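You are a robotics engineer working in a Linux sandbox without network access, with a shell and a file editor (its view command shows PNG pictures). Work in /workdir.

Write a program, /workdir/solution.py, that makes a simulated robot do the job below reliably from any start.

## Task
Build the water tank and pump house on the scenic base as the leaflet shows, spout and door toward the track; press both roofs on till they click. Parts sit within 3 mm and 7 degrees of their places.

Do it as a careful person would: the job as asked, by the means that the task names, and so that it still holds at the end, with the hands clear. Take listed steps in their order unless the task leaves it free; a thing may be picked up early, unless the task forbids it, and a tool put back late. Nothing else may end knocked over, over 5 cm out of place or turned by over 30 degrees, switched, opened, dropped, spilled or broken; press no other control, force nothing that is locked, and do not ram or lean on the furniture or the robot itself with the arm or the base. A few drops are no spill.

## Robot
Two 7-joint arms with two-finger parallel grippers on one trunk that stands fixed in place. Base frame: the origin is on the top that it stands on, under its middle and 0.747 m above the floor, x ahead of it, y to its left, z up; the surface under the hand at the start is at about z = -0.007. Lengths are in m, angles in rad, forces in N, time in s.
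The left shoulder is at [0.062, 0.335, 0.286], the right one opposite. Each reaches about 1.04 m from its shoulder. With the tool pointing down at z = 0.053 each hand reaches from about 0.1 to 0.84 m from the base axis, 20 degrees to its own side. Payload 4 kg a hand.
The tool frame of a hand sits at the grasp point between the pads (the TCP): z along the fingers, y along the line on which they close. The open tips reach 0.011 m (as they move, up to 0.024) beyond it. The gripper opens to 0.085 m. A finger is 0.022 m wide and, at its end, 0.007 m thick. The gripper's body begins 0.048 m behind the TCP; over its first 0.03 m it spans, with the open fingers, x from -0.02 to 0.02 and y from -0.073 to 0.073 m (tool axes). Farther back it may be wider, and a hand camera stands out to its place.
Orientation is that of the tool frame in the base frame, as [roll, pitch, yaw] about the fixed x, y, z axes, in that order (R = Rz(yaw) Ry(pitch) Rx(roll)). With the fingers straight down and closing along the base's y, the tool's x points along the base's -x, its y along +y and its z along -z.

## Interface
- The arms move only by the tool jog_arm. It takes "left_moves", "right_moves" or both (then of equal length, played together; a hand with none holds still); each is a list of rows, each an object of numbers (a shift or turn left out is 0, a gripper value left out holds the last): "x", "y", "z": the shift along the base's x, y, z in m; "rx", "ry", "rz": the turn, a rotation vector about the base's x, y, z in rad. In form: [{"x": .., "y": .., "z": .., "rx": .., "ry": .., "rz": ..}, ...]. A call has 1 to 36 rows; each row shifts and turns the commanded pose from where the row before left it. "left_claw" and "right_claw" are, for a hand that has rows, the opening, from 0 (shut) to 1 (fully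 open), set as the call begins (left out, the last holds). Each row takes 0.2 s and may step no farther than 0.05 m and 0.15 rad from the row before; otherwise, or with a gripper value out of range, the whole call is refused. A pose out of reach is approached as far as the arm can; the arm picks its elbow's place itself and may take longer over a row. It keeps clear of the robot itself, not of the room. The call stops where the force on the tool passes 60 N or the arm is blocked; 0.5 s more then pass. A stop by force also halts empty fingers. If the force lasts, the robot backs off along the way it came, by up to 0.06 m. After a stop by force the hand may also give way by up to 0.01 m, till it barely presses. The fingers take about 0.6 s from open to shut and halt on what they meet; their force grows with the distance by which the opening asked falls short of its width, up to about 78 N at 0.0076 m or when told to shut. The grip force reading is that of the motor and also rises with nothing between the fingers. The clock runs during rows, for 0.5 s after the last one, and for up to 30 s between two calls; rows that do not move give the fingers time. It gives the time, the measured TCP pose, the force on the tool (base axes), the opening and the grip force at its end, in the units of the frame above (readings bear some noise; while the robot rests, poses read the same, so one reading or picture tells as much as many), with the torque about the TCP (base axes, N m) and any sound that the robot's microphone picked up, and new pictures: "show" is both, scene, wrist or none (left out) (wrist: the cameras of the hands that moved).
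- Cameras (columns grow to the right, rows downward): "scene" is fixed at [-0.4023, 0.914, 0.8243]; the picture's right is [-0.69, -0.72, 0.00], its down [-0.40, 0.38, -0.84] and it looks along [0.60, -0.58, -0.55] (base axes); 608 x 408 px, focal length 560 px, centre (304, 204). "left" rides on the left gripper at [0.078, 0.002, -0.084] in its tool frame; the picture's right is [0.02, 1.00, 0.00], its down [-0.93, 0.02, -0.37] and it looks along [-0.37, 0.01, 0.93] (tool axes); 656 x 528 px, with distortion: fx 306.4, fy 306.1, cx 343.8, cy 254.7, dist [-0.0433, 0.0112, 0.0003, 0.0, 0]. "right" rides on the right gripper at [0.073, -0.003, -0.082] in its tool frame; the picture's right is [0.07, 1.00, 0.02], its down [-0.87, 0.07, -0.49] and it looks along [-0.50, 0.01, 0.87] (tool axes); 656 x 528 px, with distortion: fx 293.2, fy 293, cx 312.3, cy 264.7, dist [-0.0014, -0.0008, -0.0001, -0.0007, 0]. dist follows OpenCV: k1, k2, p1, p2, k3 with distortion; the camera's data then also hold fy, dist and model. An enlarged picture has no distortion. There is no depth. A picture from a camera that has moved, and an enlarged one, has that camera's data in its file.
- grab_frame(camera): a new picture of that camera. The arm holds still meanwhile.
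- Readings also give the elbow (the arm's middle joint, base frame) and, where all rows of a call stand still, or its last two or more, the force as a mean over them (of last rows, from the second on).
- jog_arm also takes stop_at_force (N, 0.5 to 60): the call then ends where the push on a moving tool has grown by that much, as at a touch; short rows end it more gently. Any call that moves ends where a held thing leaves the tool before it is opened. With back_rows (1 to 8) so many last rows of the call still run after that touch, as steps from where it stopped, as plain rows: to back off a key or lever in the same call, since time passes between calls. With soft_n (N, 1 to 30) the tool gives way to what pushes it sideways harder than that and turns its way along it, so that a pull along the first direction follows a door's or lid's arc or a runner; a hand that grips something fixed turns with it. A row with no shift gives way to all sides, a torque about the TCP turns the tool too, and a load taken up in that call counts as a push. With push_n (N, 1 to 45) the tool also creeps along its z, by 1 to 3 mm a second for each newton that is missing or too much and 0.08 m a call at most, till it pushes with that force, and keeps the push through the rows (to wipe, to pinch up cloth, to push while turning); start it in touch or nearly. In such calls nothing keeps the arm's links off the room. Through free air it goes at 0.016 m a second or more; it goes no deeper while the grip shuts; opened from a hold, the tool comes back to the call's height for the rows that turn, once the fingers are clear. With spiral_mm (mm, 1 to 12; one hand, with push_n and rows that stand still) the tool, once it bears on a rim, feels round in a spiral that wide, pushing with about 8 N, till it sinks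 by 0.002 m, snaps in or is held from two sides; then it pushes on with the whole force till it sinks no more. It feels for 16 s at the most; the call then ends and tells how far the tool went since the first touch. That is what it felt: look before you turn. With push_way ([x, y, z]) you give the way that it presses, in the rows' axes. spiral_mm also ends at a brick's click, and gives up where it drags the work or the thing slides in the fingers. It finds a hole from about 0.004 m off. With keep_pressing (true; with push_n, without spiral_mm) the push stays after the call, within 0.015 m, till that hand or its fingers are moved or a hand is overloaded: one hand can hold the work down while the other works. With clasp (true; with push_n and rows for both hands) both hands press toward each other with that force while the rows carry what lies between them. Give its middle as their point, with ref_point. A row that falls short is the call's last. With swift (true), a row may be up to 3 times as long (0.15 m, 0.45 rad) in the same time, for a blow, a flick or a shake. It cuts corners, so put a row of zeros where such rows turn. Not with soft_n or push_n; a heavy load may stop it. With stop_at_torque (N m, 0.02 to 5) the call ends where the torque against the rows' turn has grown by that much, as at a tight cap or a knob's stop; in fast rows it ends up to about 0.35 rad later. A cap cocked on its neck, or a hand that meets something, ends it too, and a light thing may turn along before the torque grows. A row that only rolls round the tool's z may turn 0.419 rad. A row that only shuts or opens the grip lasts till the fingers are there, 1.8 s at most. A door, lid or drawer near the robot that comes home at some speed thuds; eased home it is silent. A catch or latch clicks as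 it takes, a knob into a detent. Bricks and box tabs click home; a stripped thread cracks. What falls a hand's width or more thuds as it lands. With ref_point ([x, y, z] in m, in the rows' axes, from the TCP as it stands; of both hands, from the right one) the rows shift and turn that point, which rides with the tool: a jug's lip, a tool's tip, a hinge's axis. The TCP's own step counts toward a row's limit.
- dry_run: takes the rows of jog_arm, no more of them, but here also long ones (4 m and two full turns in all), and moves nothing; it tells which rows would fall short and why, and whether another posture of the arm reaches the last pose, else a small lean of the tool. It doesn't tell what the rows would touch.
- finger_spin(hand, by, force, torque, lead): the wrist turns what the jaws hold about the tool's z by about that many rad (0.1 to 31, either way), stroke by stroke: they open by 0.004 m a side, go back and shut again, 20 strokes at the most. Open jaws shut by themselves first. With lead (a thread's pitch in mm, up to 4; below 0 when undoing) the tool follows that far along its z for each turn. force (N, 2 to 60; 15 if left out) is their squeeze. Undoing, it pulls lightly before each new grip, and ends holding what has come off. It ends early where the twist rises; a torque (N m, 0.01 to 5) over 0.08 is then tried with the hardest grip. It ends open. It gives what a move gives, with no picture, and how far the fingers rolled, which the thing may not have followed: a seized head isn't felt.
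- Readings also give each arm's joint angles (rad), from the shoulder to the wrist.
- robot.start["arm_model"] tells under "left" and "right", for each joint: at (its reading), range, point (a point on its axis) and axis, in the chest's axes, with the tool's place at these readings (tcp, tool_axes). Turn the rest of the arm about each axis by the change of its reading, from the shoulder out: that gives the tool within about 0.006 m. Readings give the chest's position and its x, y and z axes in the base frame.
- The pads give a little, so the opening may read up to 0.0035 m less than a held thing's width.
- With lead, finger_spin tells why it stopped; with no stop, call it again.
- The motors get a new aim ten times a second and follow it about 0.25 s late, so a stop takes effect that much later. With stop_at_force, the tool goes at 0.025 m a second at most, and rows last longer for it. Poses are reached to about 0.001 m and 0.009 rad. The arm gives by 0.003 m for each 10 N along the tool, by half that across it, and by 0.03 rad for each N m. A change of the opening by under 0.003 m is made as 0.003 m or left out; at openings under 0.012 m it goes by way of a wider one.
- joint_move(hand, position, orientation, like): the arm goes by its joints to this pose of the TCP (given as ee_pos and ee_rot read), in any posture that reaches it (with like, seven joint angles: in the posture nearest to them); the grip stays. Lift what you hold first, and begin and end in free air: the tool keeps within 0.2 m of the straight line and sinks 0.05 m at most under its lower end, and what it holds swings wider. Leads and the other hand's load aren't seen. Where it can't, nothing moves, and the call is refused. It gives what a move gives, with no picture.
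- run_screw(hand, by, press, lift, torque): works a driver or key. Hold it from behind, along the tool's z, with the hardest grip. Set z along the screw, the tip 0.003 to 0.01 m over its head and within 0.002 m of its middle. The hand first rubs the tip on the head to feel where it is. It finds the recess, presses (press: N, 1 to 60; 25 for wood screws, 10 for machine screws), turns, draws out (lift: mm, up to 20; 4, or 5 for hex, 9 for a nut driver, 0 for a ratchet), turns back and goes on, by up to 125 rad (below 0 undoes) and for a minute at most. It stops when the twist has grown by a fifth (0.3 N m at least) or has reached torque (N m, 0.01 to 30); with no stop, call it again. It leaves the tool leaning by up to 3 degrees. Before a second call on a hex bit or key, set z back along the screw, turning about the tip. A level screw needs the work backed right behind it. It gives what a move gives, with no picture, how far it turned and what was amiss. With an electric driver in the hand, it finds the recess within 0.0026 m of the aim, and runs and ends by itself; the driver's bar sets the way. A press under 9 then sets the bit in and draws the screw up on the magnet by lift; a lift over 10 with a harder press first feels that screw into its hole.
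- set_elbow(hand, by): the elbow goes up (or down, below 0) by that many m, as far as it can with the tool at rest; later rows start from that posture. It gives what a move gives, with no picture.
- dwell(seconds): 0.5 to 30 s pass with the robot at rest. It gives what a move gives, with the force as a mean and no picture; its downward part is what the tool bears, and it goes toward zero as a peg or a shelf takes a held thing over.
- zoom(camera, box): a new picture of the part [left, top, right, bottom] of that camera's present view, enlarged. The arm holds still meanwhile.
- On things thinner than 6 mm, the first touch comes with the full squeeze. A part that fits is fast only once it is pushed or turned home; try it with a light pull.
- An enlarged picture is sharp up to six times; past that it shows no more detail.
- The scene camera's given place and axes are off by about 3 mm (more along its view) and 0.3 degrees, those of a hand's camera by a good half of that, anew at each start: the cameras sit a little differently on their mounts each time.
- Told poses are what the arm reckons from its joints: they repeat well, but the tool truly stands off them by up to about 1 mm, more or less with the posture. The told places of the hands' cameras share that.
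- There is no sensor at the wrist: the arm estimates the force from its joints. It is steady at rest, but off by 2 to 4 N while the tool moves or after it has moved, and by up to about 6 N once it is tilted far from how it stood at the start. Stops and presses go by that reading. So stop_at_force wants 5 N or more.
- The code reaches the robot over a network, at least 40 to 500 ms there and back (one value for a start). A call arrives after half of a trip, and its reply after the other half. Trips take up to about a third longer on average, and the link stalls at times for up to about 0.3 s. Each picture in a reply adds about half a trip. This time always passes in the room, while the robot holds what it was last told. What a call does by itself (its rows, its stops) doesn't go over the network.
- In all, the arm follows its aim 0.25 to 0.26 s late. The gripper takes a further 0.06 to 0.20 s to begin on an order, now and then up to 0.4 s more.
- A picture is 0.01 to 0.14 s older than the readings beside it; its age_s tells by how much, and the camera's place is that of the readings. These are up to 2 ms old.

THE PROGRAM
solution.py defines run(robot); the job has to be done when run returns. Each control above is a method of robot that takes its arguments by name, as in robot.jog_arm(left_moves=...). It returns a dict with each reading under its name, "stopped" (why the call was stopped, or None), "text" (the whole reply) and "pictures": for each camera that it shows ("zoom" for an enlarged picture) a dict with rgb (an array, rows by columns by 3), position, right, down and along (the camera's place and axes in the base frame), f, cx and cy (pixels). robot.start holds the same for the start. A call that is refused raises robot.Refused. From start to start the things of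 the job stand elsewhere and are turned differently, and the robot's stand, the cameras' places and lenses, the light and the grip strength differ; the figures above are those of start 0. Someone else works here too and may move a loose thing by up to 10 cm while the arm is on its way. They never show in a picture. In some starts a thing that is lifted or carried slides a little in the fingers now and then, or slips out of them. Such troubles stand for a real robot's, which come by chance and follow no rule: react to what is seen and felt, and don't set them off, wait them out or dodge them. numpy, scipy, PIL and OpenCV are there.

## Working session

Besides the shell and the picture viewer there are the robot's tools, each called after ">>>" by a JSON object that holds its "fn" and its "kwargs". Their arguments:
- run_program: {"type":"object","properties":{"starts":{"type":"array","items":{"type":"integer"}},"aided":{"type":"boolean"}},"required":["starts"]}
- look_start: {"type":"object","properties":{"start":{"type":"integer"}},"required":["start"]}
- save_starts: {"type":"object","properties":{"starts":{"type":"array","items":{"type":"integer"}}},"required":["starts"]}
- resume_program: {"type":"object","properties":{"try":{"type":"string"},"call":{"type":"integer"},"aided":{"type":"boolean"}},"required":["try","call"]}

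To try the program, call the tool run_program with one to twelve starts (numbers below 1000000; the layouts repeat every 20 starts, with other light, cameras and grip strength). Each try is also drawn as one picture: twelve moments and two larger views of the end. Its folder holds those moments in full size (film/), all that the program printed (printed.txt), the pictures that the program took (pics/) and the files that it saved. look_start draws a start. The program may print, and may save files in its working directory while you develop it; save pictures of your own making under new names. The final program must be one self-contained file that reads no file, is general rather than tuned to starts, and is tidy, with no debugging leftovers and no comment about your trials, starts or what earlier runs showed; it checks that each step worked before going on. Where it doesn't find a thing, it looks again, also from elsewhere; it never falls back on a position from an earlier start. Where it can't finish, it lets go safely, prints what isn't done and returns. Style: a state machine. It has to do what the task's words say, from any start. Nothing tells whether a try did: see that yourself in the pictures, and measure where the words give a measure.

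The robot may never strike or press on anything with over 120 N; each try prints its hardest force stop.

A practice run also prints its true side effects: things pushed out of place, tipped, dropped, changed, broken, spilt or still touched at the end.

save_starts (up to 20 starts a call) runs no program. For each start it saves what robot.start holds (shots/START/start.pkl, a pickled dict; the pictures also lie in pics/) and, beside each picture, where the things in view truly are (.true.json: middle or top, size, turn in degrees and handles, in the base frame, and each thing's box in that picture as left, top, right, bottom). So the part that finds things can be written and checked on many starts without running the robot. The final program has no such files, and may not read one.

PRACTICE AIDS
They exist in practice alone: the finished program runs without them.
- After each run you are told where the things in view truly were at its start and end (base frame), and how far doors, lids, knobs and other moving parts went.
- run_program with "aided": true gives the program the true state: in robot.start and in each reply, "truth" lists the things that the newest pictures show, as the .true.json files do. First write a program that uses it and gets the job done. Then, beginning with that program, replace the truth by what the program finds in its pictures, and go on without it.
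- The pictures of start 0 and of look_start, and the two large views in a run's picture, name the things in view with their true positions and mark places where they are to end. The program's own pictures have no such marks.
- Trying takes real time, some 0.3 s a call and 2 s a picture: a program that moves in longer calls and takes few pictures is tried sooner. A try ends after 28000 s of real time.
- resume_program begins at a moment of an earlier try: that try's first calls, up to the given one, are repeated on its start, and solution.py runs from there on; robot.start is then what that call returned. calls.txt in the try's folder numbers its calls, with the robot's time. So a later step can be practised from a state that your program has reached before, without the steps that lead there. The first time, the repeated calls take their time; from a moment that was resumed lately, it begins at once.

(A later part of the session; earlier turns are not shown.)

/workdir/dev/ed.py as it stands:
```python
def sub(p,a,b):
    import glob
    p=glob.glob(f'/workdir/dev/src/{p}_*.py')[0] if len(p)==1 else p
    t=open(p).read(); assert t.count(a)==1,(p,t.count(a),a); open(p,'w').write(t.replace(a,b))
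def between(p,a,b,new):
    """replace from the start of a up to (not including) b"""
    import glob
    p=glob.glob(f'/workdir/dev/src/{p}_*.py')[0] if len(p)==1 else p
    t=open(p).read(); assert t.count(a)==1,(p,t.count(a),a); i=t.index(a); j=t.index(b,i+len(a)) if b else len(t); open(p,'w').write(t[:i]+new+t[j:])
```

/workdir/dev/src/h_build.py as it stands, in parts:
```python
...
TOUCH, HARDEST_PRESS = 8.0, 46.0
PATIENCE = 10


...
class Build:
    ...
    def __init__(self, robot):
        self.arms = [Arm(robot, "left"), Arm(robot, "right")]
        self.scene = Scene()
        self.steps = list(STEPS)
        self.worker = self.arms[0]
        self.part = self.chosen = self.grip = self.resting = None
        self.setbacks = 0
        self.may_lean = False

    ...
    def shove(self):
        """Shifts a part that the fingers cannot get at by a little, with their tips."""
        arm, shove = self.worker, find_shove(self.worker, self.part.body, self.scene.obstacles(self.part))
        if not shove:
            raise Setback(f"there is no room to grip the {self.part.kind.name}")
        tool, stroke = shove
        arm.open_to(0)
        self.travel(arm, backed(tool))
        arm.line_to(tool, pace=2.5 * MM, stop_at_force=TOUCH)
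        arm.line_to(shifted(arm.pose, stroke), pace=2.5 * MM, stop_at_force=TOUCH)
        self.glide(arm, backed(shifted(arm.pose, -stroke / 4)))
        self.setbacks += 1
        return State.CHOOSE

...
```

```bash
cd /workdir/dev; cat src/e_arm.py src/f_scene.py
```

```text
from src.d_search import *  # DEV


# ---------------------------------------------------------------------------------------------
# An arm with its hand and camera
# ---------------------------------------------------------------------------------------------

DOWN = pose_of(turn=np.diag([-1.0, 1.0, -1.0]))
SHOULDER = np.array([0.06, 0.33, 0.2858])
UPPER_ARM, FOREARM, HAND = 0.4208, 0.3144, 0.3095
FULL_OPENING = 85 * MM
STANDOFF = 45 * MM
MEETING_PLACE = np.array([0.36, 0.0, 0.26])


def fingertip(opening):
    """How far the tips reach beyond the tool's point; the fingers swing on a parallel linkage."""
    return np.sqrt(0.05715 ** 2 - (opening / 2 - 0.0049) ** 2) - 0.0322


def pad_solid(opening_mm, side, layer, paint=None):
    """A layer of a finger's pad, which has rounded corners at its tip."""
    tip, arc = fingertip(opening_mm * MM) / MM, np.linspace(0, np.pi / 2, 5)
    border = [(11, tip - 37.5), *zip(6 + 5 * np.cos(arc), tip - 5 + 5 * np.sin(arc))]
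    return Solid([(i * x, side * (opening_mm / 2 + y), z) for x, z in border for y in layer for i in (-1, 1)],
                 paint)


@functools.cache
def hand_shape(opening_mm, with_wrist, fine):
    tip, face = fingertip(opening_mm * MM) / MM, opening_mm / 2
    solids = [box(40, 76, (-95, -48))]
    if with_wrist:
        solids += [lathe([(20, -48), (40, -85), (47, -150), (47, -360)], sides=12),
                   box((-58, 100), 42, (-125, -79)), box((0, 80), 92, (-178, -143))]
    back = [(7.5, face + y, tip - z) for y, z in ((6, 4), (10, 5), (13.5, 13), (15, 38), (6, 38))]
    knuckle = [(13.5, face + y, tip - z) for y, z in ((1.5, 38), (16, 35), (30, 37), (30, 50), (1.5, 50))]
    links = [(19.5, face + 1.5, tip - 44), (19.5, face + 8, tip - 38), (19.5, 6, -60),
             (13.5, face + 30, tip - 40), (15, 62 + face / 4, -55), (19.5, 62, -95)]
    for side in (-1, 1):
        solids += [pad_solid(opening_mm, side, (0, 7))]
        solids += [Solid([(i * x, side * y, z) for x, y, z in corners for i in (-1, 1)])
                   for corners in (back, knuckle, links)]
    return Shape(solids, 2 * MM, 6 * MM) if fine else Shape(solids, 30 * MM, 20 * MM)


def hand_at(pose, opening, with_wrist=True, fine=False):
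    return Body(hand_shape(round(opening / MM), with_wrist, fine), pose)


def backed(tool, by=STANDOFF):
    return tool @ pose_of(-by * Z)


class Setback(Exception):
    """Something did not go as planned."""


class Arm:
    def __init__(self, robot, name):
        self.robot, self.name = robot, name
        self.side = 1 if name == "left" else -1
        self.shoulder = SHOULDER * [1, self.side, 1]
        self.rest()
        self.lens = robot.grab_frame(camera=name)["pictures"][name]
        self.mount = inverse(self.pose) @ self.camera_pose(self.lens)
        self.mount_error = np.zeros(3)
        self.calibrated = self.heard_click = False
        self.misses = []

    @property
    def pose(self):
        turn = Rotation.from_euler("xyz", self.reply[self.name + "_ee_rot"]).as_matrix()
        return pose_of(self.reply[self.name + "_ee_pos"], turn)

    @property
    def opening(self):
        return self.reply[self.name + "_width"]

    @property
    def force(self):
        return np.array(self.reply[self.name + "_force"])

    @property
    def joints(self):
        return np.array(self.reply[self.name + "_joint angles"])

    @property
    def eye(self):
        return (self.pose @ self.mount)[:3, 3]

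    @property
    def hand(self):
        return hand_at(self.pose, self.opening, fine=True)

    def signed(self, joints):
        return np.multiply(joints, [-self.side, 1, self.side, 1, self.side, 1, self.side])

    def posture(self, pose, spare=0.0):
        """Joint angles for a tool pose with the elbow up, or None if it is too near a joint's limit."""
        wrist = carry(pose, -HAND * Z) - self.shoulder
        if not 0.251 + 0.1 * spare < norm(wrist) < 0.715 or wrist[0] < 0:
            return None
        elbow = np.arccos((wrist @ wrist - UPPER_ARM ** 2 - FOREARM ** 2) / (2 * UPPER_ARM * FOREARM))
        heading = np.arctan2(wrist[1], wrist[0])
        lean = (np.arctan2(norm(wrist[:2]), wrist[2])
                - np.arctan2(FOREARM * np.sin(elbow), UPPER_ARM + FOREARM * np.cos(elbow)))
        rest = spin(Y, -lean - elbow) @ spin(Z, -heading) @ pose @ spin(Z, np.pi)
        roll, bend = np.arctan2(rest[1, 2], rest[0, 2]), np.arccos(np.clip(rest[2, 2], -1, 1))
        if abs(roll) > 2.0:
            roll, bend = roll - np.sign(roll) * np.pi, -bend
        rest = spin(Y, -bend) @ spin(Z, -roll) @ rest
        twist = np.arctan2(rest[1, 0], rest[0, 0])
        if abs(bend) > 1.95 - spare or abs(twist) > 2.85 - spare or abs(roll) > 2.0 - spare or lean < -0.4:
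            return None
        return self.signed([heading, lean, 0, elbow, roll, bend, twist])

    def pose_at(self, joints):
        pose = pose_of(self.shoulder)
        lengths = (0, UPPER_ARM, 0, FOREARM, 0, HAND, 0)
        for angle, axis, length in zip(self.signed(joints), itertools.cycle((Z, Y)), lengths):
            pose = pose @ spin(axis, angle) @ pose_of(length * Z)
        return pose @ spin(Z, np.pi)

    def swing_to(self, pose, joints=None, halvings=2):
        """Goes to a pose by the joints, by way of the middle posture if the whole swing is refused."""
        joints = self.posture(pose) if joints is None else joints
        angles = Rotation.from_matrix(pose[:3, :3]).as_euler("xyz")
        try:
            self.reply = self.robot.joint_move(hand=self.name, position=pose[:3, 3].tolist(),
                                               orientation=angles.tolist(), like=joints.tolist())
        except self.robot.Refused as refusal:
            if not halvings:
                raise Setback(str(refusal)) from refusal
            middle = (self.joints + joints) / 2
            self.swing_to(self.pose_at(middle), middle, halvings - 1)
            self.swing_to(pose, joints, halvings - 1)
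        if norm(self.pose[:3, 3] - pose[:3, 3]) > 10 * MM:
            raise Setback(self.reply["stopped"] or "the arm fell short")

    def jog(self, steps, **options):
        rows = [dict(zip(("x", "y", "z", "rx", "ry", "rz"), map(float, step))) for step in steps]
        self.reply = self.robot.jog_arm(**{self.name + "_moves": rows}, **options)
        self.heard_click |= any(sound in str(self.reply.get("heard")) for sound in ("click", "snap"))
        return not self.reply["stopped"]

    def line_to(self, pose, pace=25 * MM, **options):
        """Goes straight to a pose, by `pace` a row.  Tells whether nothing stopped the arm."""
        way = np.r_[pose[:3, 3] - self.pose[:3, 3], turn_between(self.pose, pose)]
        count = int(np.clip(np.ceil(max(norm(way[:3]) / pace, norm(way[3:]) / 0.12)), 1, 36))
        return self.jog([way / count] * count, **options)

    def nudge(self, rise, line):
        """Goes up or down a little, and back toward the vertical line through a pose."""
        astray = (line - self.pose)[:2, 3]
        self.jog([(*(astray - np.clip(astray, -0.3 * MM, 0.3 * MM)), rise, 0, 0, 0)])

    def open_to(self, opening):
        self.jog([np.zeros(6)], **{self.name + "_claw": float(np.clip(opening / FULL_OPENING, 0, 1))})

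    def rest(self):
        self.reply = self.robot.dwell(seconds=0.5)

    @staticmethod
    def camera_pose(picture):
        axes = np.column_stack([picture["right"], picture["down"], picture["along"]])
        return pose_of(picture["position"], Rotation.from_matrix(axes).as_matrix())

    def viewpoint(self, target, bearing, elevation, distance, aside):
        """The tool pose with the camera at a bearing from the target, which shows `aside` rad off its axis."""
        sight = self.mount[:3, :3] @ [0, -np.sin(aside), np.cos(aside)]
        tilt = np.arctan2(sight[2], -sight[0]) - elevation
        turn = spin(Z, bearing + np.pi) @ spin(Y, -tilt) @ DOWN
        return shifted(turn, target - carry(turn, self.mount[:3, 3] + distance * sight))

    def calibrate(self):
        """Measures how far the camera sits off its told place, by where it sees the finger pads."""
        self.open_to(60 * MM)
        self.rest()
        pads = Kind("pads", [pad_solid(self.opening / MM, side, layer, paint) for side in (-1, 1)
                             for layer, paint in (((0.07, 1.65), "black"), ((1.65, 6.68), "slate"))])
        view = replace(self.look(carry(self.pose, pads.shape.corners), 4 * MM), screens=[])
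        sighting = search(pads, self.pose[None], Leeway(2.5), [view])[0]
        log("pads", pads, [sighting], [view], self.pose)  # LOG
        if sighting.quality < FAINT:
            raise Setback(f"the {self.name} camera does not show the finger pads")
        self.mount_error = self.mount_error - carry(inverse(self.pose), sighting.body.pose[:3, 3])
        self.calibrated = True

    def look(self, points, margin=10 * MM):
        """An enlarged picture of the points and a margin round them."""
        lens = self.lens
        whole = View(lens["rgb"], self.pose @ self.mount, lens["f"], np.array([lens["cx"], lens["cy"]]))
        size, pixels = np.array(whole.rgb.shape[1::-1]), whole.project(points)
        rim = margin / whole.pixel_size(points.mean(0))
        low, high = np.clip(pixels.min(0) - rim, 0, size), np.clip(pixels.max(0) + rim, 0, size)
        half = size * np.clip(((high - low) / size).max(), 1 / 6, 1) / 2
        middle = np.clip((low + high) / 2, half, size - half)
        window = np.round(np.r_[middle - half, middle + half]).astype(int).tolist()
        picture = self.robot.zoom(camera=self.name, box=window)["pictures"]["zoom"]
        pose = shifted(self.camera_pose(picture), self.pose[:3, :3] @ self.mount_error)
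        return View(picture["rgb"], pose, picture["f"], np.array([picture["cx"], picture["cy"]]) - 0.5,
                    [hand_at(self.pose, self.opening, with_wrist=False)])
from src.e_arm import *  # DEV


# ---------------------------------------------------------------------------------------------
# The leaflet's steps, and what is known of the things on the table
# ---------------------------------------------------------------------------------------------

@dataclass(eq=False)
class Step:
    """A part goes `depth` mm deep into its seat, till its foot is at `place` on another thing."""
    kind: Kind
    on: Kind
    place: tuple
    depth: float = 0.0
    turn: float = 0.0
    clicks: bool = False


SITES = (Step(TOWER_SITE, BASE, (*TOWER, 0)), Step(HOUSE_SITE, BASE, (*HOUSE, 0)))
STEPS = (
    Step(CASING, TOWER_SITE, (0, 0, 0), 7),
    Step(FRAME, TOWER_SITE, (-22, 0, 0), 7),
    Step(FRAME, TOWER_SITE, (22, 0, 0), 7),
    Step(PLATFORM, TOWER_SITE, (0, 0, 47), 5),
    Step(TANK, PLATFORM, (0, 0, 8.4), 4),
    Step(ROUND_ROOF, TANK, (0, 0, 42), 6, clicks=True),
    Step(LADDER, TOWER_SITE, (38.3, 0, 0), 7),
    Step(DOOR_WALL, HOUSE_SITE, (0, -18.5, 0), 36),
    Step(BACK_WALL, HOUSE_SITE, (0, 18.5, 0), 36),
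    Step(END_WALL, HOUSE_SITE, (-24.5, 0, 0), 36, turn=np.pi / 2),
    Step(END_WALL, HOUSE_SITE, (24.5, 0, 0), 36, turn=np.pi / 2),
    Step(GABLED_ROOF, HOUSE_SITE, (0, 0, 31.2), 5, clicks=True),
    Step(CHIMNEY, GABLED_ROOF, (0, 0, 20.7), 5),
)


def step_under(step):
    return next(other for other in SITES + STEPS if other.kind is step.on)


UNSEEN = Sighting(None, 0.0)
PATCHES, PATCH_HALF = np.array([(0.33, y, 0.0) for y in (0.0, 0.3, -0.3)]), 0.21
TABLE_HEIGHT = -0.007
UNSEEN_WALLS = ((X, 0.6), (-Y, 0.5))
TRUNK = Body(Shape([box((-100, 130), 120, (0, 160)), lathe([(45, 0), (45, 800)], sides=12)]
                   + [solid for y in (-330, 330) for solid in (rod((60, y, 0), (60, y, 350), (55, 55), sides=12),
                                                               box((-10, 130), (y - 70, y + 70), (-10, 5)))],
                   8 * MM, 10 * MM), np.eye(4))
UNSEEN_BACK = Body(Shape([box((500, 800), 600, (0, 280))], 10 * MM, 15 * MM), np.eye(4))


def find_walls(views):
    """The room's walls behind and to the right, as (direction, distance), by where the green table top ends."""
    tones = [cv2.blur(view.tones, (3, 3)) for view in views]

    def edge(heading, nearest):
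        distances, lengths = nearest + np.arange(0, 0.4, 5 * MM), 0
        points = carry(spin(Z, heading), grid(distances, np.arange(-0.8, 0.8, 10 * MM), [TABLE_HEIGHT]))
        for view, image in zip(views, tones):
            red = sample(image, view.project(points).reshape(len(distances), -1, 2))[..., 0]
            red[~view.sees(points).reshape(red.shape)] = np.nan
            lengths += ((red[4:] - red[:-4] > 0.05) & (red[:-4] < 0.02)).sum(1) * 10 * MM
        lengths = ndimage.uniform_filter(lengths, 3)
        return lengths.max(), (carry(spin(Z, heading), X), distances[2 + lengths.argmax()] - 15 * MM)

    corners = [zip(edge(heading, 0.58), edge(heading - np.pi / 2, 0.41)) for heading in np.arange(-0.5, 0.5, 0.01)]
    lengths, walls = max(map(tuple, corners), key=lambda corner: np.prod(corner[0]))
    note(f"walls {np.array(lengths) * 100} {[(np.round(d[1], 2).item(), np.round(x, 3).item()) for d, x in walls]}")  # LOG
    return walls if min(lengths) > 0.15 else UNSEEN_WALLS


class Obstacles:
    """Bodies to keep clear of, on a table between walls.  The `loose` ones among them topple at a touch."""

    def __init__(self, bodies, table=-1.0, walls=(), loose=()):
        self.bodies, self.table, self.walls, self.loose = bodies, table, walls, loose
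        self.clouds = [body.cloud for body in bodies]

    def clearance(self, body, limit):
        """How far a body is from the nearest of them, up to a limit."""
        corners, shape = body.corners, body.shape
        gaps = [limit, corners[:, 2].min() - self.table]
        gaps += [distance - (corners @ direction).max() for direction, distance in self.walls]
        low, high = shape.corners.min(0) - limit, shape.corners.max(0) + limit
        for other, cloud in zip(self.bodies, self.clouds):
            outer = body.inward(other.corners)
            if (outer.max(0) > low).all() and (outer.min(0) < high).all():
                points = body.inward(cloud)
                points = points[((points > low) & (points < high)).all(1)]
                gaps.append(shape.gap(points).min(initial=1) * body.scale)
        return min(gaps)

    def hidden_share(self, eye, points):
        return np.any([body.hides(eye, points) for body in self.bodies], 0).mean()


@dataclass(eq=False)
class Thing:
    """A thing on the table.  While it has no body, it is sought, first of all near `last_seen`."""
    kind: Kind
    body: Body = None
    last_seen: np.ndarray = None
    seated_by: Step = None

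    def lose(self):
        self.body, self.last_seen = None, self.body.middle


class Scene:
    def __init__(self):
        self.base, self.leaflet = Thing(BASE), Thing(LEAFLET)
        self.boards = [Thing(kind) for kind in BOARDS]
        self.parts = sorted((Thing(step.kind) for step in STEPS), key=lambda part: -part.kind.shape.area)
        self.things = [self.base, self.leaflet, *self.boards, *self.parts]
        self.scale, self.table, self.walls = None, TABLE_HEIGHT, UNSEEN_WALLS
        self.bare_base = []

    def bodies(self, *but):
        return [thing.body for thing in self.things if thing.body and thing not in but]

    def loose_parts(self, *but):
        return [part for part in self.parts if part.body and not part.seated_by and part not in but]

    def part_of(self, kind):
        return next(part for part in self.parts if part.kind is kind)

    def obstacles(self, *but, hands=()):
        unseen = [] if self.leaflet.body else [UNSEEN_BACK]
        loose = [part.body for part in self.loose_parts(*but)]
        return Obstacles([TRUNK, *unseen, *self.bodies(*but), *hands], self.table, self.walls, loose)

    def seat(self, step):
        """The step's part as it is to stand."""
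        under = self.base.body if step.on is BASE else self.seat(step_under(step))
        place = pose_of(np.multiply(step.place, MM * self.scale), step.turn * Z)
        return Body(step.kind.shape, under.pose @ place, self.scale)

    def put(self, thing, body):
        """Notes where a thing is.  What is seated on the base goes with it."""
        thing.body = body
        if self.scale is None:
            self.scale, self.table = body.scale, body.corners[:, 2].min()
        for part in self.parts:
            if part.seated_by and self.base.body:
                part.body = self.seat(part.seated_by)

    def ground(self, points):
        """The height of the table, board or base under each point."""
        heights = np.full(points.shape[:-1], self.table)
        for body in self.bodies(self.leaflet, *self.parts):
            slab = body.shape.solids[0].corners.max(0)
            heights[(abs(body.inward(points)[..., :2]) < slab[:2] - 2 * MM).all(-1)] = body.outward(slab)[2]
        return heights

    def patches_for(self, thing):
        """The numbers of the table's patches, in the order in which a thing is likely to lie in them."""
        order = [step.kind for step in STEPS]
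        board = self.boards[order.index(thing.kind) > order.index(LADDER)] if thing in self.parts else thing
        if thing.last_seen is not None:
            likely = thing.last_seen
        elif board.body:
            likely = board.body.middle
        else:
            likely = PATCHES[[self.base, *self.boards].index(board)]
        return np.argsort(norm(PATCHES - likely))

    def sight(self, thing, guesses, leeway, views, blanks=()):
        """The best sighting of a thing from some guessed placings."""
        extras = (blanks, self.ground) if thing in self.parts else ()
        sightings = search(thing.kind, np.reshape(guesses, (-1, 4, 4)), leeway, views, self.bodies(thing), *extras)
        log("sight", thing.kind, sightings, views, guesses, leeway, self.bodies(thing))  # LOG
        return sightings[0] if sightings else Sighting(thing.body, 0.0)

    def find_parts(self, views_of):
        """Seeks the lost parts.  Those that do not show clearly get a second try when the others are known."""
        first = {part.kind: self.find(part, views_of, CLEAR) for part in self.parts if not part.body}
        for part in sorted(self.parts, key=lambda part: -first.get(part.kind, UNSEEN).quality):
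            if not part.body:
                self.find(part, views_of, FAINT, first.get(part.kind, UNSEEN))

    def find(self, thing, views_of, least=FAINT, best=UNSEEN):
        """Seeks a thing patch by patch, and notes the best sighting if it will do.  `views_of` shows a patch."""
        if best.body and Obstacles(self.bodies(self.base, *self.boards)).clearance(best.body, MM) < -MM:
            best = UNSEEN
        for number in map(int, self.patches_for(thing)):
            sightings = [best, self.seek(thing, PATCHES[number], views_of(number))]
            if number == 0 and thing in self.parts:
                sightings += [self.seek_on_base(thing, views_of(0)), self.seek_at_seat(thing, views_of(0))]
            best = max(sightings, key=lambda sighting: sighting.quality)
            if best.quality > CLEAR:
                break
        if best.quality > least:
            self.put(thing, best.body)
            self.identify(thing, views_of(int(norm(PATCHES - best.body.middle).argmin())))
            if thing is self.base and not self.bare_base:
                self.bare_base = [replace(view, pose=inverse(best.body.pose) @ view.pose, screens=[])
                                  for view in views_of(0)]
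        return best

    def seek(self, thing, middle, views):
        """The best sighting of a thing that rests on the table or on a board, in the patch round a middle."""
        places = self.places(middle)
        if thing is self.base:
            leeway = Leeway((30, 30, 1), (0, 0, 0.3)) if self.scale else Leeway((30, 30, 10), (0, 0, 0.3), 0.08)
            return self.sight(thing, resting_guesses(BASE, self.scale or 1.0, places, views), leeway, views)
        if thing in self.boards:
            guesses = resting_guesses(thing.kind, self.scale, places, views)
            return self.sight(thing, guesses, Leeway((30, 30, 1), (0, 0, 0.3)), views)
        for body in self.bodies(*self.boards, *self.parts):
            places = places[body.gap(places + 2 * MM * Z) > 3 * MM]
        places[:, 2] = self.ground(places)
        if thing.kind is LADDER and self.boards[0].body:
            in_holder = self.boards[0].body.placing @ pose_of(LADDER_HOLDER * MM)
            if (sighting := self.sight(thing, in_holder, Leeway(1, 0.02), views)).quality > FAIR:
                return Sighting(sighting.body, 1.0)
        return self.seek_part(thing, places, views, self.bodies(*self.boards))

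    def seek_on_base(self, part, views):
        base = self.base.body
        places = base.outward(RANDOM.uniform(base.shape.corners.min(0), base.shape.corners.max(0), (20000, 3))
                              * [1, 1, 0])
        blanks = [replace(view, pose=base.pose @ view.pose) for view in self.bare_base]
        return self.seek_part(part, places, views, self.bodies(self.base, *self.boards), blanks)

    def seek_at_seat(self, part, views):
        """A part that fell just over its seat may have stayed on the parts under it."""
        step = STEPS[sum(bool(other.seated_by) for other in self.parts)]
        if part.kind is not step.kind or part.last_seen is None:
            return UNSEEN
        guesses = [shifted(self.seat(step).placing, up * MM * Z) for up in np.linspace(0, step.depth + 4, 4)]
        rough = self.sight(part, guesses, Leeway((8, 8, 3), (0.15, 0.15, 0.3)), views)
        return self.examine(part, rough.body, views) if rough.quality > FAIR else UNSEEN

    def seek_part(self, part, places, views, masks, blanks=()):
        masked = [replace(view, screens=view.screens + masks, slabs=self.bodies(*self.parts)) for view in views]
        sightings = []
        for upright in (True, False):
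            guesses = resting_guesses(part.kind, self.scale, places, masked, upright)
            rough = self.sight(part, guesses, Leeway((10, 10, 3), (0.1, 0.1, 0.5)), masked, blanks)
            exact = self.examine(part, rough.body, views) if rough.quality > FAINT else rough
            sightings.append(Sighting(exact.body, min(exact.quality, rough.quality)))
            if sightings[-1].quality > CLEAR:
                break
        return max(sightings, key=lambda sighting: sighting.quality)

    def seek_leaflet(self, views):
        behind = self.base.body.pose @ pose_of((0, 0.2, -20 * MM * self.scale))
        return self.sight(self.leaflet, behind, Leeway((50, 50, 1), (0, 0, 0.2)), views)

    def places(self, middle, count=60000):
        return np.c_[middle[:2] + RANDOM.uniform(-PATCH_HALF, PATCH_HALF, (count, 2)), np.full(count, self.table)]

    def examine(self, part, body, views):
        """The sighting of a part that lies about where a body does, in whichever way round."""
        ways = [unit(view.eye - body.middle) for view in views]
        ways += [end * body.pose[:3, 2] for end in (-1, 1) if part.kind.slender]
        slid = [shifted(body.placing, by * MM * way)
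                for way in np.unique(np.round(ways, 2), axis=0) for by in (-8, -4, 3, 6, 9, 12)]
        sighting = self.sight(part, [*lookalikes(body), *slid], Leeway(3, 0.06), views)
        if part.kind.mark and sighting.quality > FAINT:
            marked = turned_to_mark(part.kind.mark, sighting.body, views).body
            sighting = self.sight(part, marked.placing, Leeway(2, 0.04), views)
        return sighting

    def identify(self, thing, views):
        """Tries a wall as each kind of wall, and renames it if need be.  Tells whether its name was right."""
        if thing.kind not in WALLS:
            return True
        loose, middle = [part for part in self.parts if part.kind in WALLS and not part.seated_by], 17.8 * MM * Z
        guesses = np.array([thing.body.placing @ pose_of(middle + shift * MM, turn * np.pi / 2 * Y) @ pose_of(-middle)
                            for shift in grid((-6, 0, 6), [0], (-6, 0, 6)) for turn in range(4)])
        fits = [(sighting.quality + 0.02 * (kind is thing.kind), kind, sighting.body)
                for kind in WALLS if any(part.kind is kind for part in loose)
                for sighting in search(kind, guesses, Leeway(3, 0.06), views, self.bodies(thing), (), self.ground)]
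        _, kind, body = max(fits, key=lambda entry: entry[0], default=(0, thing.kind, thing.body))
        wr(f"  identify {thing.kind.name} {[(k.name[0], round(float(q), 2)) for q, k, _ in fits]}")  # LOG
        if kind is thing.kind:
            return True
        namesakes = [part for part in loose if part.kind is kind]
        for part in [part for part in namesakes if not part.body] or namesakes:
            part.body = None
        part.kind, thing.kind, thing.body = thing.kind, kind, body
        return False

    def follow(self, thing, views):
        """Brings a thing's place up to date.  Tells whether it was still about there."""
        turn = 2 * MM / thing.body.radius
        sighting = self.sight(thing, thing.body.placing, Leeway((3, 3, 0.7), (0, 0, turn)), views)
        if sighting.quality > FAINT:
            self.put(thing, sighting.body)
        return sighting.quality > FAINT

    def refresh(self, views, part):
        """Follows the loose things round a part, and loses those that are gone.  Tells whether all were there."""
        around = [thing for thing in self.things if thing.body and not thing.seated_by
                  and thing not in (self.leaflet, part)
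                  and norm(thing.body.middle - part.body.middle) < 0.12 + thing.body.radius]
        for thing in around:
            points, others = thing.body.spread(30), self.bodies(thing)
            showing = [view for view in views if view.sees(points, others).mean() > 0.7]
            if showing and not self.follow(thing, showing):
                thing.lose()
        return all(thing.body for thing in around)

    def register(self, step, views):
        """Shifts the base to where the first view shows the step's seat, and the other views to agree."""
        under = self.seat(step_under(step))
        others = [part.body for part in self.parts if part.body and part.kind is not step.on]
        found = [search(step.on, under.placing[None], Leeway((2, 2, 0.6)), [view], others)[0] for view in views]
        for view, each in zip(views, found):  # LOG
            log("register", step.on, [each], [view], under.placing, Leeway((2, 2, 0.6)), others)  # LOG
        if min(sighting.quality for sighting in found) < FAINT:
            return False
        shifts = [sighting.body.middle - under.middle for sighting in found]
        self.put(self.base, self.base.body.at(shifted(self.base.body.pose, shifts[0])))
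        for view, shift in zip(views, shifts):
            view.pose = shifted(view.pose, shifts[0] - shift)
        return True
```

```bash
cd /workdir/dev; python - <<'E'
from ed import *
sub('h',"PATIENCE = 10\n","PATIENCE, MOST_SHOVES = 10, 2\n")
sub('h',"        self.setbacks = 0\n        self.may_lean = False","        self.setbacks = self.shoves = 0\n        self.may_lean = False")
sub('h','''        """Shifts a part that the fingers cannot get at by a little, with their tips."""
''','''        """Shifts a part that the fingers cannot get at with their tips; not often, as its board may go along."""
''')
sub('h',"        if not shove:\n","        if not shove or self.shoves == MOST_SHOVES:\n")
sub('h',"        tool, stroke = shove\n","        tool, stroke = shove\n        self.shoves += 1\n")
E
cat src/a_geometry.py src/b_kit.py
```

```text
"""Builds the water stop kit: the water tank and the pump house on the scenic base.

Every part has a solid model.  The hand cameras find the parts by colour and outline and fit the
models to their edges.  A planner picks a grip that is clear at both ends of the way, and each part
is measured in the fingers against the base before it goes into its seat.  `Build` at the end of the
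file is the state machine that leads through the leaflet's steps.
"""
import functools
import itertools
from dataclasses import dataclass, field, replace
from enum import Enum, auto

import cv2
import numpy as np
from scipy import ndimage
from scipy.spatial import ConvexHull
from scipy.spatial.distance import cdist
from scipy.spatial.transform import Rotation

MM = 1e-3
X, Y, Z = np.eye(3)


# ---------------------------------------------------------------------------------------------
# Poses and solids
# ---------------------------------------------------------------------------------------------

def norm(v):
    return np.linalg.norm(v, axis=-1)


def unit(v):
    return v / np.maximum(norm(v), 1e-12)[..., None]


def pose_of(place=(0, 0, 0), turn=(0, 0, 0)):
    """A 4 x 4 pose from a place and a rotation vector or matrix."""
    pose = np.eye(4)
    turn = np.asarray(turn, float)
    pose[:3, :3] = turn if turn.ndim == 2 else Rotation.from_rotvec(turn).as_matrix()
    pose[:3, 3] = place
    return pose


def spin(axis, angle):
    return pose_of(turn=axis * angle)


def shifted(pose, by):
    return pose_of(by) @ pose


def inverse(pose):
    return pose_of(-pose[:3, :3].T @ pose[:3, 3], pose[:3, :3].T)


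def carry(pose, points):
    return np.asarray(points) @ pose[:3, :3].T + pose[:3, 3]


def turn_between(first, second):
    return Rotation.from_matrix(second[:3, :3] @ first[:3, :3].T).as_rotvec()


def swing(first, second):
    """The least turn that takes one direction to another."""
    return pose_of(turn=Rotation.align_vectors([second], [first])[0].as_matrix())


def span(low, high, step):
    return np.linspace(low, high, max(2, int(np.ceil(abs(high - low) / step - 1e-6)) + 1))


def grid(*axes):
    return np.stack(np.meshgrid(*axes, indexing="ij"), -1).reshape(-1, len(axes))


class Solid:
    """The convex hull of some corners (in mm), all in one paint."""

    def __init__(self, corners, paint=None):
        hull = ConvexHull(np.asarray(corners, float))
        alike = np.abs(hull.equations[:, None] - hull.equations[None]).max(-1) < 1e-4
        first, face = np.unique(alike.argmax(1), return_inverse=True)
        points = hull.points * MM
        self.paint = paint
        self.corners = points[hull.vertices]
        self.middle = self.corners.mean(0)
        self.radius = norm(self.corners - self.middle).max()
        self.planes = hull.equations[first] * [1, 1, 1, MM]
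        self.triangles = points[hull.simplices]
        self.normals = hull.equations[:, :3]
        self.edges = [(*points[np.delete(hull.simplices[i], k)], self.normals[i], self.normals[j])
                      for i, row in enumerate(hull.neighbors) for k, j in enumerate(row)
                      if face[i] < face[j]]


class Shape:
    """A union of solids, with sample points on its edges and on its skin."""

    def __init__(self, solids, edge_step=1.2 * MM, skin_step=1.5 * MM):
        self.solids = solids
        self.planes = [s.planes.astype(np.float32) for s in solids]
        self.corners = np.concatenate([s.corners for s in solids])
        self.middle = Z * (self.corners.min(0) + self.corners.max(0)) / 2
        self.radius = norm(self.corners - self.middle).max()
        self._sample_edges(edge_step)
        self._sample_skin(skin_step)

    def _sample_edges(self, step):
        rows, paints, lengths = [], [], []
        for solid in self.solids:
            for start, end, left, right in solid.edges:
                count = int(np.clip(np.ceil(norm(end - start) / step), 1, 60))
                rows += [(start + (end - start) * (k + 0.5) / count, unit(end - start), left, right)
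                         for k in range(count)]
                paints += [solid.paint] * count
                lengths += [norm(end - start) / count] * count
        point, way, left, right = np.array(rows).transpose(1, 0, 2)
        out, across = unit(left + right), unit(left - right)
        inside = np.array([self.gaps(point + 0.05 * MM * probe) < 0 for probe in (out, across, -across)])
        same_paint = np.array(paints)[:, None] == np.array([s.paint for s in self.solids])
        exposed = ~(inside & same_paint).any((0, 2)) & ~inside.any(2).all(0)
        self.edge_point, self.edge_way = point[exposed], way[exposed]
        self.edge_left, self.edge_right = left[exposed], right[exposed]
        self.edge_length = np.array(lengths)[exposed]
        self.edge_sharp = (self.edge_left * self.edge_right).sum(1) < np.cos(0.6)

    def _sample_skin(self, step):
        triangles = np.concatenate([s.triangles for s in self.solids])
        normals = np.concatenate([s.normals for s in self.solids])
        paints = np.array([s.paint for s in self.solids for _ in s.normals], object)
        sides = triangles[:, 1:] - triangles[:, :1]
        area = np.cumsum(norm(np.cross(sides[:, 0], sides[:, 1])) / 2)
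        index = np.searchsorted(area, np.arange(step ** 2 / 2, area[-1], step ** 2))
        share = np.outer(np.arange(1, len(index) + 1), [0.7548777, 0.5698403]) % 1
        share = np.where(share.sum(1, keepdims=True) > 1, 1 - share, share)
        point = triangles[index, 0] + np.einsum("nk,nkd->nd", share, sides[index])
        exposed = self.gap(point + 0.1 * MM * normals[index]) > 0
        self.skin_point, self.skin_normal = point[exposed], normals[index][exposed]
        self.skin_paint = paints[index][exposed]
        self.area = exposed.sum() * step ** 2

    def gaps(self, points):
        """How far each point lies outside each solid (a lower bound; negative inside)."""
        points = np.r_[points.T, [np.ones(len(points))]].astype(np.float32)
        return np.array([(planes @ points).max(0) for planes in self.planes]).T

    def gap(self, points):
        return self.gaps(points).min(1)

    def hides(self, eye, points):
        """Which points cannot be seen from the eye because the shape is in the way."""
        hidden = np.zeros(len(points), bool)
        sights = unit(points - eye)
        for solid in self.solids:
            toward = solid.middle - eye
            maybe = np.flatnonzero((toward @ toward - (sights @ toward) ** 2 < solid.radius ** 2) & ~hidden)
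            if not len(maybe):
                continue
            normal, offset = solid.planes[:, :3], solid.planes[:, 3:] + 0.02 * MM
            at_point = normal @ (points[maybe] - 0.15 * MM * sights[maybe]).T + offset
            at_eye = normal @ eye[:, None] + offset
            crossing = at_point / (at_point - at_eye + 1e-15)
            enter, leave = np.where(at_point > 0, crossing, 0).max(0), np.where(at_eye > 0, crossing, 1).min(0)
            hidden[maybe] = (enter < leave) & ~((at_point > 0) & (at_eye > 0)).any(0)
        return hidden


@dataclass(eq=False)
class Body:
    """A shape at a pose."""
    shape: Shape
    pose: np.ndarray
    scale: float = 1.0

    @classmethod
    def placed(cls, shape, placing):
        scale = norm(placing[:3, 0])
        return cls(shape, placing / [scale, scale, scale, 1], scale)

    @property
    def placing(self):
        return self.pose * [self.scale, self.scale, self.scale, 1]

    def at(self, pose):
        return Body(self.shape, pose, self.scale)

    def outward(self, points):
        return carry(self.pose, np.asarray(points) * self.scale)

    def inward(self, points):
        return carry(inverse(self.pose), points) / self.scale

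    @property
    def middle(self):
        return self.outward(self.shape.middle)

    @property
    def corners(self):
        return self.outward(self.shape.corners)

    @property
    def radius(self):
        return self.shape.radius * self.scale

    @property
    def cloud(self):
        return self.outward(np.concatenate([self.shape.edge_point[self.shape.edge_sharp],
                                            self.shape.skin_point[::2]]))

    def spread(self, count):
        """A few points from all over the skin."""
        skin = self.shape.skin_point
        return self.outward(skin[np.linspace(0, len(skin) - 1, count).astype(int)])

    def gap(self, points):
        return self.shape.gap(self.inward(points)) * self.scale

    def hides(self, eye, points):
        return self.shape.hides(self.inward(eye), self.inward(points))


def box(x, y, z, paint=None):
    """Each of x, y and z is a range, or a width about zero."""
    return Solid(grid(*[side if np.ndim(side) else (-side / 2, side / 2) for side in (x, y, z)]), paint)


def block(x, y, z, paint, foot=0.0, head=0.0, at=(0, 0)):
    """A box with its bottom edges chamfered by `foot` and its top edges by `head`."""
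    levels = ((z[0], foot), (z[0] + foot, 0), (z[1] - head, 0), (z[1], head))
    return Solid([(at[0] + i * (x / 2 - cut), at[1] + j * (y / 2 - cut), height)
                  for height, cut in levels for i in (-1, 1) for j in (-1, 1)], paint)


def lathe(profile, paint=None, sides=32, pose=np.eye(4)):
    """A round solid from (radius, height) pairs."""
    angles = np.arange(sides) * 2 * np.pi / sides
    return Solid(carry(pose, [(r * np.cos(a), r * np.sin(a), z) for r, z in profile for a in angles]), paint)


def rod(start, end, radii, paint=None, sides=8):
    way = np.subtract(end, start, dtype=float)
    return lathe(zip(radii, (0, norm(way))), paint, sides, shifted(swing(Z, way), start))


def socket(x, y, wall, z, lead, paint, at=(0, 0)):
    """Four walls, x by y outside, with a lead-in on the inner side at the height z[1]."""
    sunk = z[1] - np.sign(z[1] - z[0]) * lead
    section = ((0, z[0]), (0, z[1]), (wall - lead, z[1]), (wall, sunk), (wall, z[0]))
    walls = []
    for side in (-1, 1):
        walls.append([(side * (x / 2 - d), end * y / 2, h) for d, h in section for end in (-1, 1)])
        walls.append([(end * (x / 2 - wall), side * (y / 2 - d), h) for d, h in section for end in (-1, 1)])
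    return [Solid(np.add(corners, (*at, 0)), paint) for corners in walls]
from src.a_geometry import *  # DEV


# ---------------------------------------------------------------------------------------------
# The kit, in mm at its nominal size.  Each part's z runs up from its foot, its x along the track.
# ---------------------------------------------------------------------------------------------

TOWER, HOUSE = np.array([-62.0, 14.0]), np.array([72.0, 20.0])
LADDER_HOLDER = np.array([79.0, -46.0, 6.0])
CORNERS = grid((-1, 1), (-1, 1))

# How each paint looks: the mean and spread of log(red / green), log(blue / green) and log(brightness).
PAINTS = {
    "black": ((0.05, -0.20, 3.2), (0.15, 0.18, 0.5)),
    "brick": ((0.48, -0.25, 4.0), (0.14, 0.14, 0.6)),
    "ballast": ((0.04, -0.14, 4.4), (0.08, 0.13, 0.6)),
    "concrete": ((0.02, -0.14, 4.8), (0.07, 0.13, 0.7)),
    "deck": ((0.15, -0.25, 4.6), (0.08, 0.14, 0.5)),
    "door": ((-0.50, -0.58, 3.5), (0.22, 0.22, 0.7)),
    "grass": ((-0.07, -0.80, 4.4), (0.12, 0.28, 0.6)),
    "green": ((-0.29, -0.28, 4.0), (0.09, 0.13, 0.5)),
    "paper": ((0.00, -0.10, 5.0), (0.08, 0.12, 0.5)),
    "peg": ((0.35, -0.45, 3.8), (0.13, 0.18, 0.7)),
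    "plug": ((0.06, -0.18, 4.6), (0.08, 0.13, 0.7)),
    "post": ((0.35, -0.42, 3.2), (0.18, 0.22, 0.6)),
    "red": ((0.80, -0.30, 3.6), (0.24, 0.22, 0.8)),
    "slate": ((-0.02, -0.02, 4.1), (0.06, 0.09, 0.5)),
    "timber": ((0.20, -0.30, 3.4), (0.11, 0.16, 0.7)),
    "white": ((0.05, -0.22, 4.9), (0.10, 0.16, 0.6)),
    "wood": ((0.19, -0.36, 4.7), (0.10, 0.16, 0.6)),
    "yellow": ((0.25, -0.80, 4.3), (0.13, 0.24, 0.8)),
    "zinc": ((0.10, -0.30, 4.2), (0.18, 0.30, 0.8)),
}


def tower_site_solids():
    sockets = ((0, 23.8, 23.8), (-22, 14.8, 57.8), (22, 14.8, 57.8), (38.3, 17.8, 18.8))
    return [wall for along, x, y in sockets for wall in socket(x, y, 2.5, (0, 7), 1.2, "concrete", (along, 0))]


def house_site_solids():
    posts = ((4.1, 4.1, 36, 1.2, (24.4, 18.4)), (3.2, 3.2, 30, 1.2, (21, 15)),
             (8.6, 1.8, 36, 0.7, (23.9, 21.3)), (1.8, 8.6, 36, 0.7, (27.3, 17.9)))
    return [block(45.2, 33.2, (0, 6), "concrete", head=1.2), *socket(57.8, 45.8, 2.5, (0, 6), 1.2, "concrete"),
            *[block(x, y, (0, height), "post", head=cut, at=corner * at)
              for x, y, height, cut, at in posts for corner in CORNERS]]


def base_solids():
    sites = [Solid(solid.corners / MM + (*place, 0), solid.paint)
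             for place, solids in ((TOWER, tower_site_solids()), (HOUSE, house_site_solids())) for solid in solids]
    return [box(280, 160, (-20, -0.3)), box(280, (-33, 80), (-0.3, 0), "grass"),
            box(280, (-77, -33), (-0.3, 0.1), "ballast"), box(280, (-80, -77), (-0.3, 0), "grass"), *sites]


def tank_board_solids():
    holders = (((-86, -46), 14.8, 57.8), ((-38, -46), 14.8, 57.8), (LADDER_HOLDER[:2], 17.8, 18.8))
    return [box(236, 176, (0, 6), "wood")] + [
        wall for at, x, y in holders for wall in socket(x, y, 2.5, (6, 15), 1.2, "peg", at)]


def house_board_solids():
    racks = (((-48, -11), (19.5, 4)), ((-48, -62), (19.5, 4)), ((32, -36), (4, 13.5)), ((80, -36), (4, 13.5)))
    return [box(200, 176, (0, 6), "wood")] + [block(4, 4, (6, 22), "peg", head=1, at=middle + corner * apart)
                                              for middle, apart in racks for corner in CORNERS]


def leaflet_solids():
    sheet = [(x, y + back, z) for x in (-210, 210) for y, z in ((-67.5, 0), (67.5, 265)) for back in (0, 3)]
    return [Solid(sheet, "paper")]


def casing_solids():
    return [block(18.1, 18.1, (0, 51.4), "red", foot=0.8)]


def frame_solids():
    posts = [block(4.7, 4.4, (8, 47), "timber", at=(0, y)) for y in (-23.6, 0, 23.6)]
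    return [block(9, 52, (0, 9), "timber", foot=0.8), block(5, 52, (46, 52), "timber", head=0.8), *posts]


def platform_solids():
    return [box(55, 58, (5, 8.4), "timber"), box(54.9, 57.9, (8, 8.45), "deck"),
            *socket(55, 58, 2.4, (5, 0), 1.2, "timber"), *socket(37.5, 37.5, 2.2, (8.4, 12.4), 1.2, "timber")]


def plank_solids():
    return [box(24, (y, y + 0.6), (8.3, 8.4), "deck") for y in np.arange(-12, 12, 1.2)]


def spout_solids():
    return [box(10, (-29.1, -24), (5.2, 11.2), "black"),
            rod((0, -28.8, 8.1), (0, -41.3, 37.2), (2.7, 1.8), "zinc", 12)]


def tank_solids():
    angles = np.linspace(0, 2 * np.pi, 33)
    rim = [Solid([(r * np.cos(a), r * np.sin(a), z) for r in (23.2, 26.2) for z in (38, 48) for a in pair], "red")
           for pair in itertools.pairwise(angles)]
    return [block(32.4, 32.4, (0, 4.6), "timber", foot=0.8), lathe([(26.2, 4.6), (26.2, 38)], "red"), *rim,
            lathe([(23.1, 37), (23.1, 38.2)]), *spout_solids()]


def round_roof_solids():
    return [lathe([(21.2, 0), (22.7, 1.5), (22.7, 6)], "plug"),
            lathe([(28.5, 6), (28.5, 8.6), (6.4, 18.1)], "green"), lathe([(6.4, 18), (6.4, 26.6)], sides=16),
            lathe([(7, 26.6), (0.3, 30.1)], "green", 16)]


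def ladder_solids(blurred=False):
    """The rungs are left out: they would fit as well with the ladder a rung too high or too low."""
    rails = [block(2.6, 1.4, (8, 100), "white", at=(0, y)) for y in (-5.8, 5.8)]
    foot = block(12, 13, (0, 9), "concrete", foot=0.8)
    return [foot, box(2.6, 13, (8, 100), "white")] if blurred else [foot, *rails]


def wall_solids(length, windows=(), door=False):
    solids = [block(length, 3, (0, 35.6), "yellow", foot=0.5)]
    for x in windows:
        solids.append(block(11, 4.1, (14.9, 29.9), "white", at=(x, 0)))
        solids += [block(4, 4.35, z, "black", at=(x + side, 0))
                   for side in (-2.4, 2.4) for z in ((16, 22), (22.8, 28.8))]
    if door:
        solids += [box(19, 4.1, (6.6, 31.5), "post"), box(16.6, 4.35, (6.6, 30.3), "door")]
    return solids


def gabled_roof_solids():
    section = [(side * y, z) for y, z in ((22.6, 4.8), (22.6, 6.4), (0, 18.8)) for side in (-1, 1)]
    slopes = [Solid([(x, y, z - down) for x in (-29, 29) for y, z in ((0, 20.5), (eave, 7.4))
                     for down in (0, 1.7)], "slate") for eave in (-24.5, 24.5)]
    return [block(44, 32, (0, 4.8), "plug", foot=1.2), *slopes,
            Solid([(x, y, z) for x in (-28.1, 28.1) for y, z in section], "yellow"),
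            box(13, 13, (12, 20.7), "concrete"), *socket(16.9, 16.9, 2.05, (12, 25.7), 1.2, "concrete")]


def chimney_solids():
    return [block(12, 12, (0, 20.8), "brick", foot=0.8), box(13.1, 13.1, (20.8, 22.8), "concrete"),
            box(6.8, 6.8, (22, 22.95), "black")]


@dataclass
class Pinch:
    """A place where the pads can take a part: between two faces `width` apart along `axis`."""
    axis: np.ndarray
    width: float
    point: tuple
    cost: float = 0.0


@dataclass
class Mark:
    """A small feature by which alone a part's poses after some `turns` differ.

    It is sought beside the part's `bulk`, if one is given, and should show with the quality `needed`.
    """
    shape: Shape
    turns: list
    bulk: Shape = None
    needed: float = -np.inf


@dataclass(eq=False)
class Kind:
    """A sort of thing.  It looks the same after a turn about its z by a full circle over `turns`.

    From afar it may look like a `sketch`.
    """
    name: str
    solids: list
    turns: int = 1
    pinches: list = ()
    step: float = 1.2 * MM
    mark: Mark = None
    sketch: Shape = None

    def shape(self):
        return Shape(self.solids, self.step, 1.25 * self.step)

    @property
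    def slender(self):
        return self.shape.middle[2] > 0.95 * self.shape.radius

    @property
    def symmetries(self):
        return [spin(Z, 2 * np.pi * k / self.turns) for k in range(self.turns)]

    def turn_apart(self, first, second):
        return min(norm(turn_between(first.pose @ turn, second.pose)) for turn in self.symmetries)


def pinches_along(axis, width, heights, cost=0.0):
    return [Pinch(axis, width, (0, 0, z), cost + 0.3 * k) for k, z in enumerate(heights)]


def wall_kind(name, length, **trim):
    pinches = (pinches_along(Y, 4.2, (31, 18, 9)) + pinches_along(X, length, (30, 18, 6), 2)
               + [Pinch(Z, 35.6, (0, 0, 17.8), 2), Pinch(Z, 35.6, (length / 2 - 5, 0, 17.8), 4)])
    return Kind(name, wall_solids(length, **trim), 2, pinches)


BASE = Kind("scenic base", base_solids(), step=2 * MM)
TOWER_SITE, HOUSE_SITE = Kind("tank footings", tower_site_solids()), Kind("house footings", house_site_solids())
BOARDS = (Kind("tank parts board", tank_board_solids(), step=2 * MM),
          Kind("house parts board", house_board_solids(), step=2 * MM))
LEAFLET = Kind("leaflet", leaflet_solids(), step=8 * MM)
CASING = Kind("pipe casing", casing_solids(), 4, pinches_along(X, 18, (43, 26, 9)) + pinches_along(Z, 51.4, (25.7,), 3),
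              mark=Mark(Shape([box(18.3, 18.3, (47.1, 47.4), "red")]), [pose_of(), pose_of(51.4 * MM * Z, np.pi * X)]))
FRAME = Kind("timber frame", frame_solids(), 2,
             pinches_along(Y, 52, (45, 26, 5)) + pinches_along(X, 5, (51,), 0.6)
             + [Pinch(X, 5, (0, 21, 48), 1), Pinch(X, 9, (0, 0, 4), 1), Pinch(Z, 52, (0, 0, 26), 1)])
PLATFORM = Kind("tank platform", platform_solids(), 2,
                pinches_along(X, 55, (8.5, 4)) + pinches_along(Y, 58, (8.5, 4)),
                mark=Mark(Shape(plank_solids()), [pose_of(), spin(Z, np.pi / 2)]))
TANK = Kind("water tank", tank_solids(), 1,
            [pinch for angle in np.radians((0, 20, -20, 40, -40, 60, -60))
             for pinch in pinches_along(carry(spin(Z, angle), X), 52, (36, 24, 14), 0.2 * abs(angle))],
            mark=Mark(Shape(spout_solids()), [spin(Z, angle) for angle in span(0, 2 * np.pi, 0.01)],
                      Shape([lathe([(27, 4), (27, 48.5)])], 5 * MM, 5 * MM), 0.45))
ROUND_ROOF = Kind("round roof", round_roof_solids(), 16,
                  [Pinch(X, 13.8, (0, 0, 26.5)), Pinch(X, 57, (0, 0, 7.3), 2), Pinch(X, 45.4, (0, 0, 3), 2)])
LADDER = Kind("ladder", ladder_solids(), 2,
              pinches_along(Y, 13, (92, 50, 20)) + pinches_along(X, 2.6, (92, 50), 0.5),
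              sketch=Shape(ladder_solids(blurred=True)))
DOOR_WALL = wall_kind("door wall", 44, door=True)
BACK_WALL = wall_kind("two-window wall", 44, windows=(-11, 11))
END_WALL = wall_kind("end wall", 32, windows=(0,))
WALLS = (DOOR_WALL, BACK_WALL, END_WALL)
GABLED_ROOF = Kind("gabled roof", gabled_roof_solids(), 2,
                   [Pinch(Y, 16.9, (0, 0, 24.5)), Pinch(X, 16.9, (0, 0, 25.5), 0.5),
                    Pinch(X, 58, (0, 0, 13), 2), Pinch(Y, 49, (0, 0, 6.5), 3),
                    Pinch(X, 44, (0, 0, 2.4), 2), Pinch(X, 44, (0, 12, 2.4), 2), Pinch(Y, 32, (0, 0, 2.4), 2)])
CHIMNEY = Kind("chimney", chimney_solids(), 4,
               pinches_along(X, 13, (18, 11, 5)) + pinches_along(Z, 22.8, (11.4,), 3), 0.8 * MM)
```

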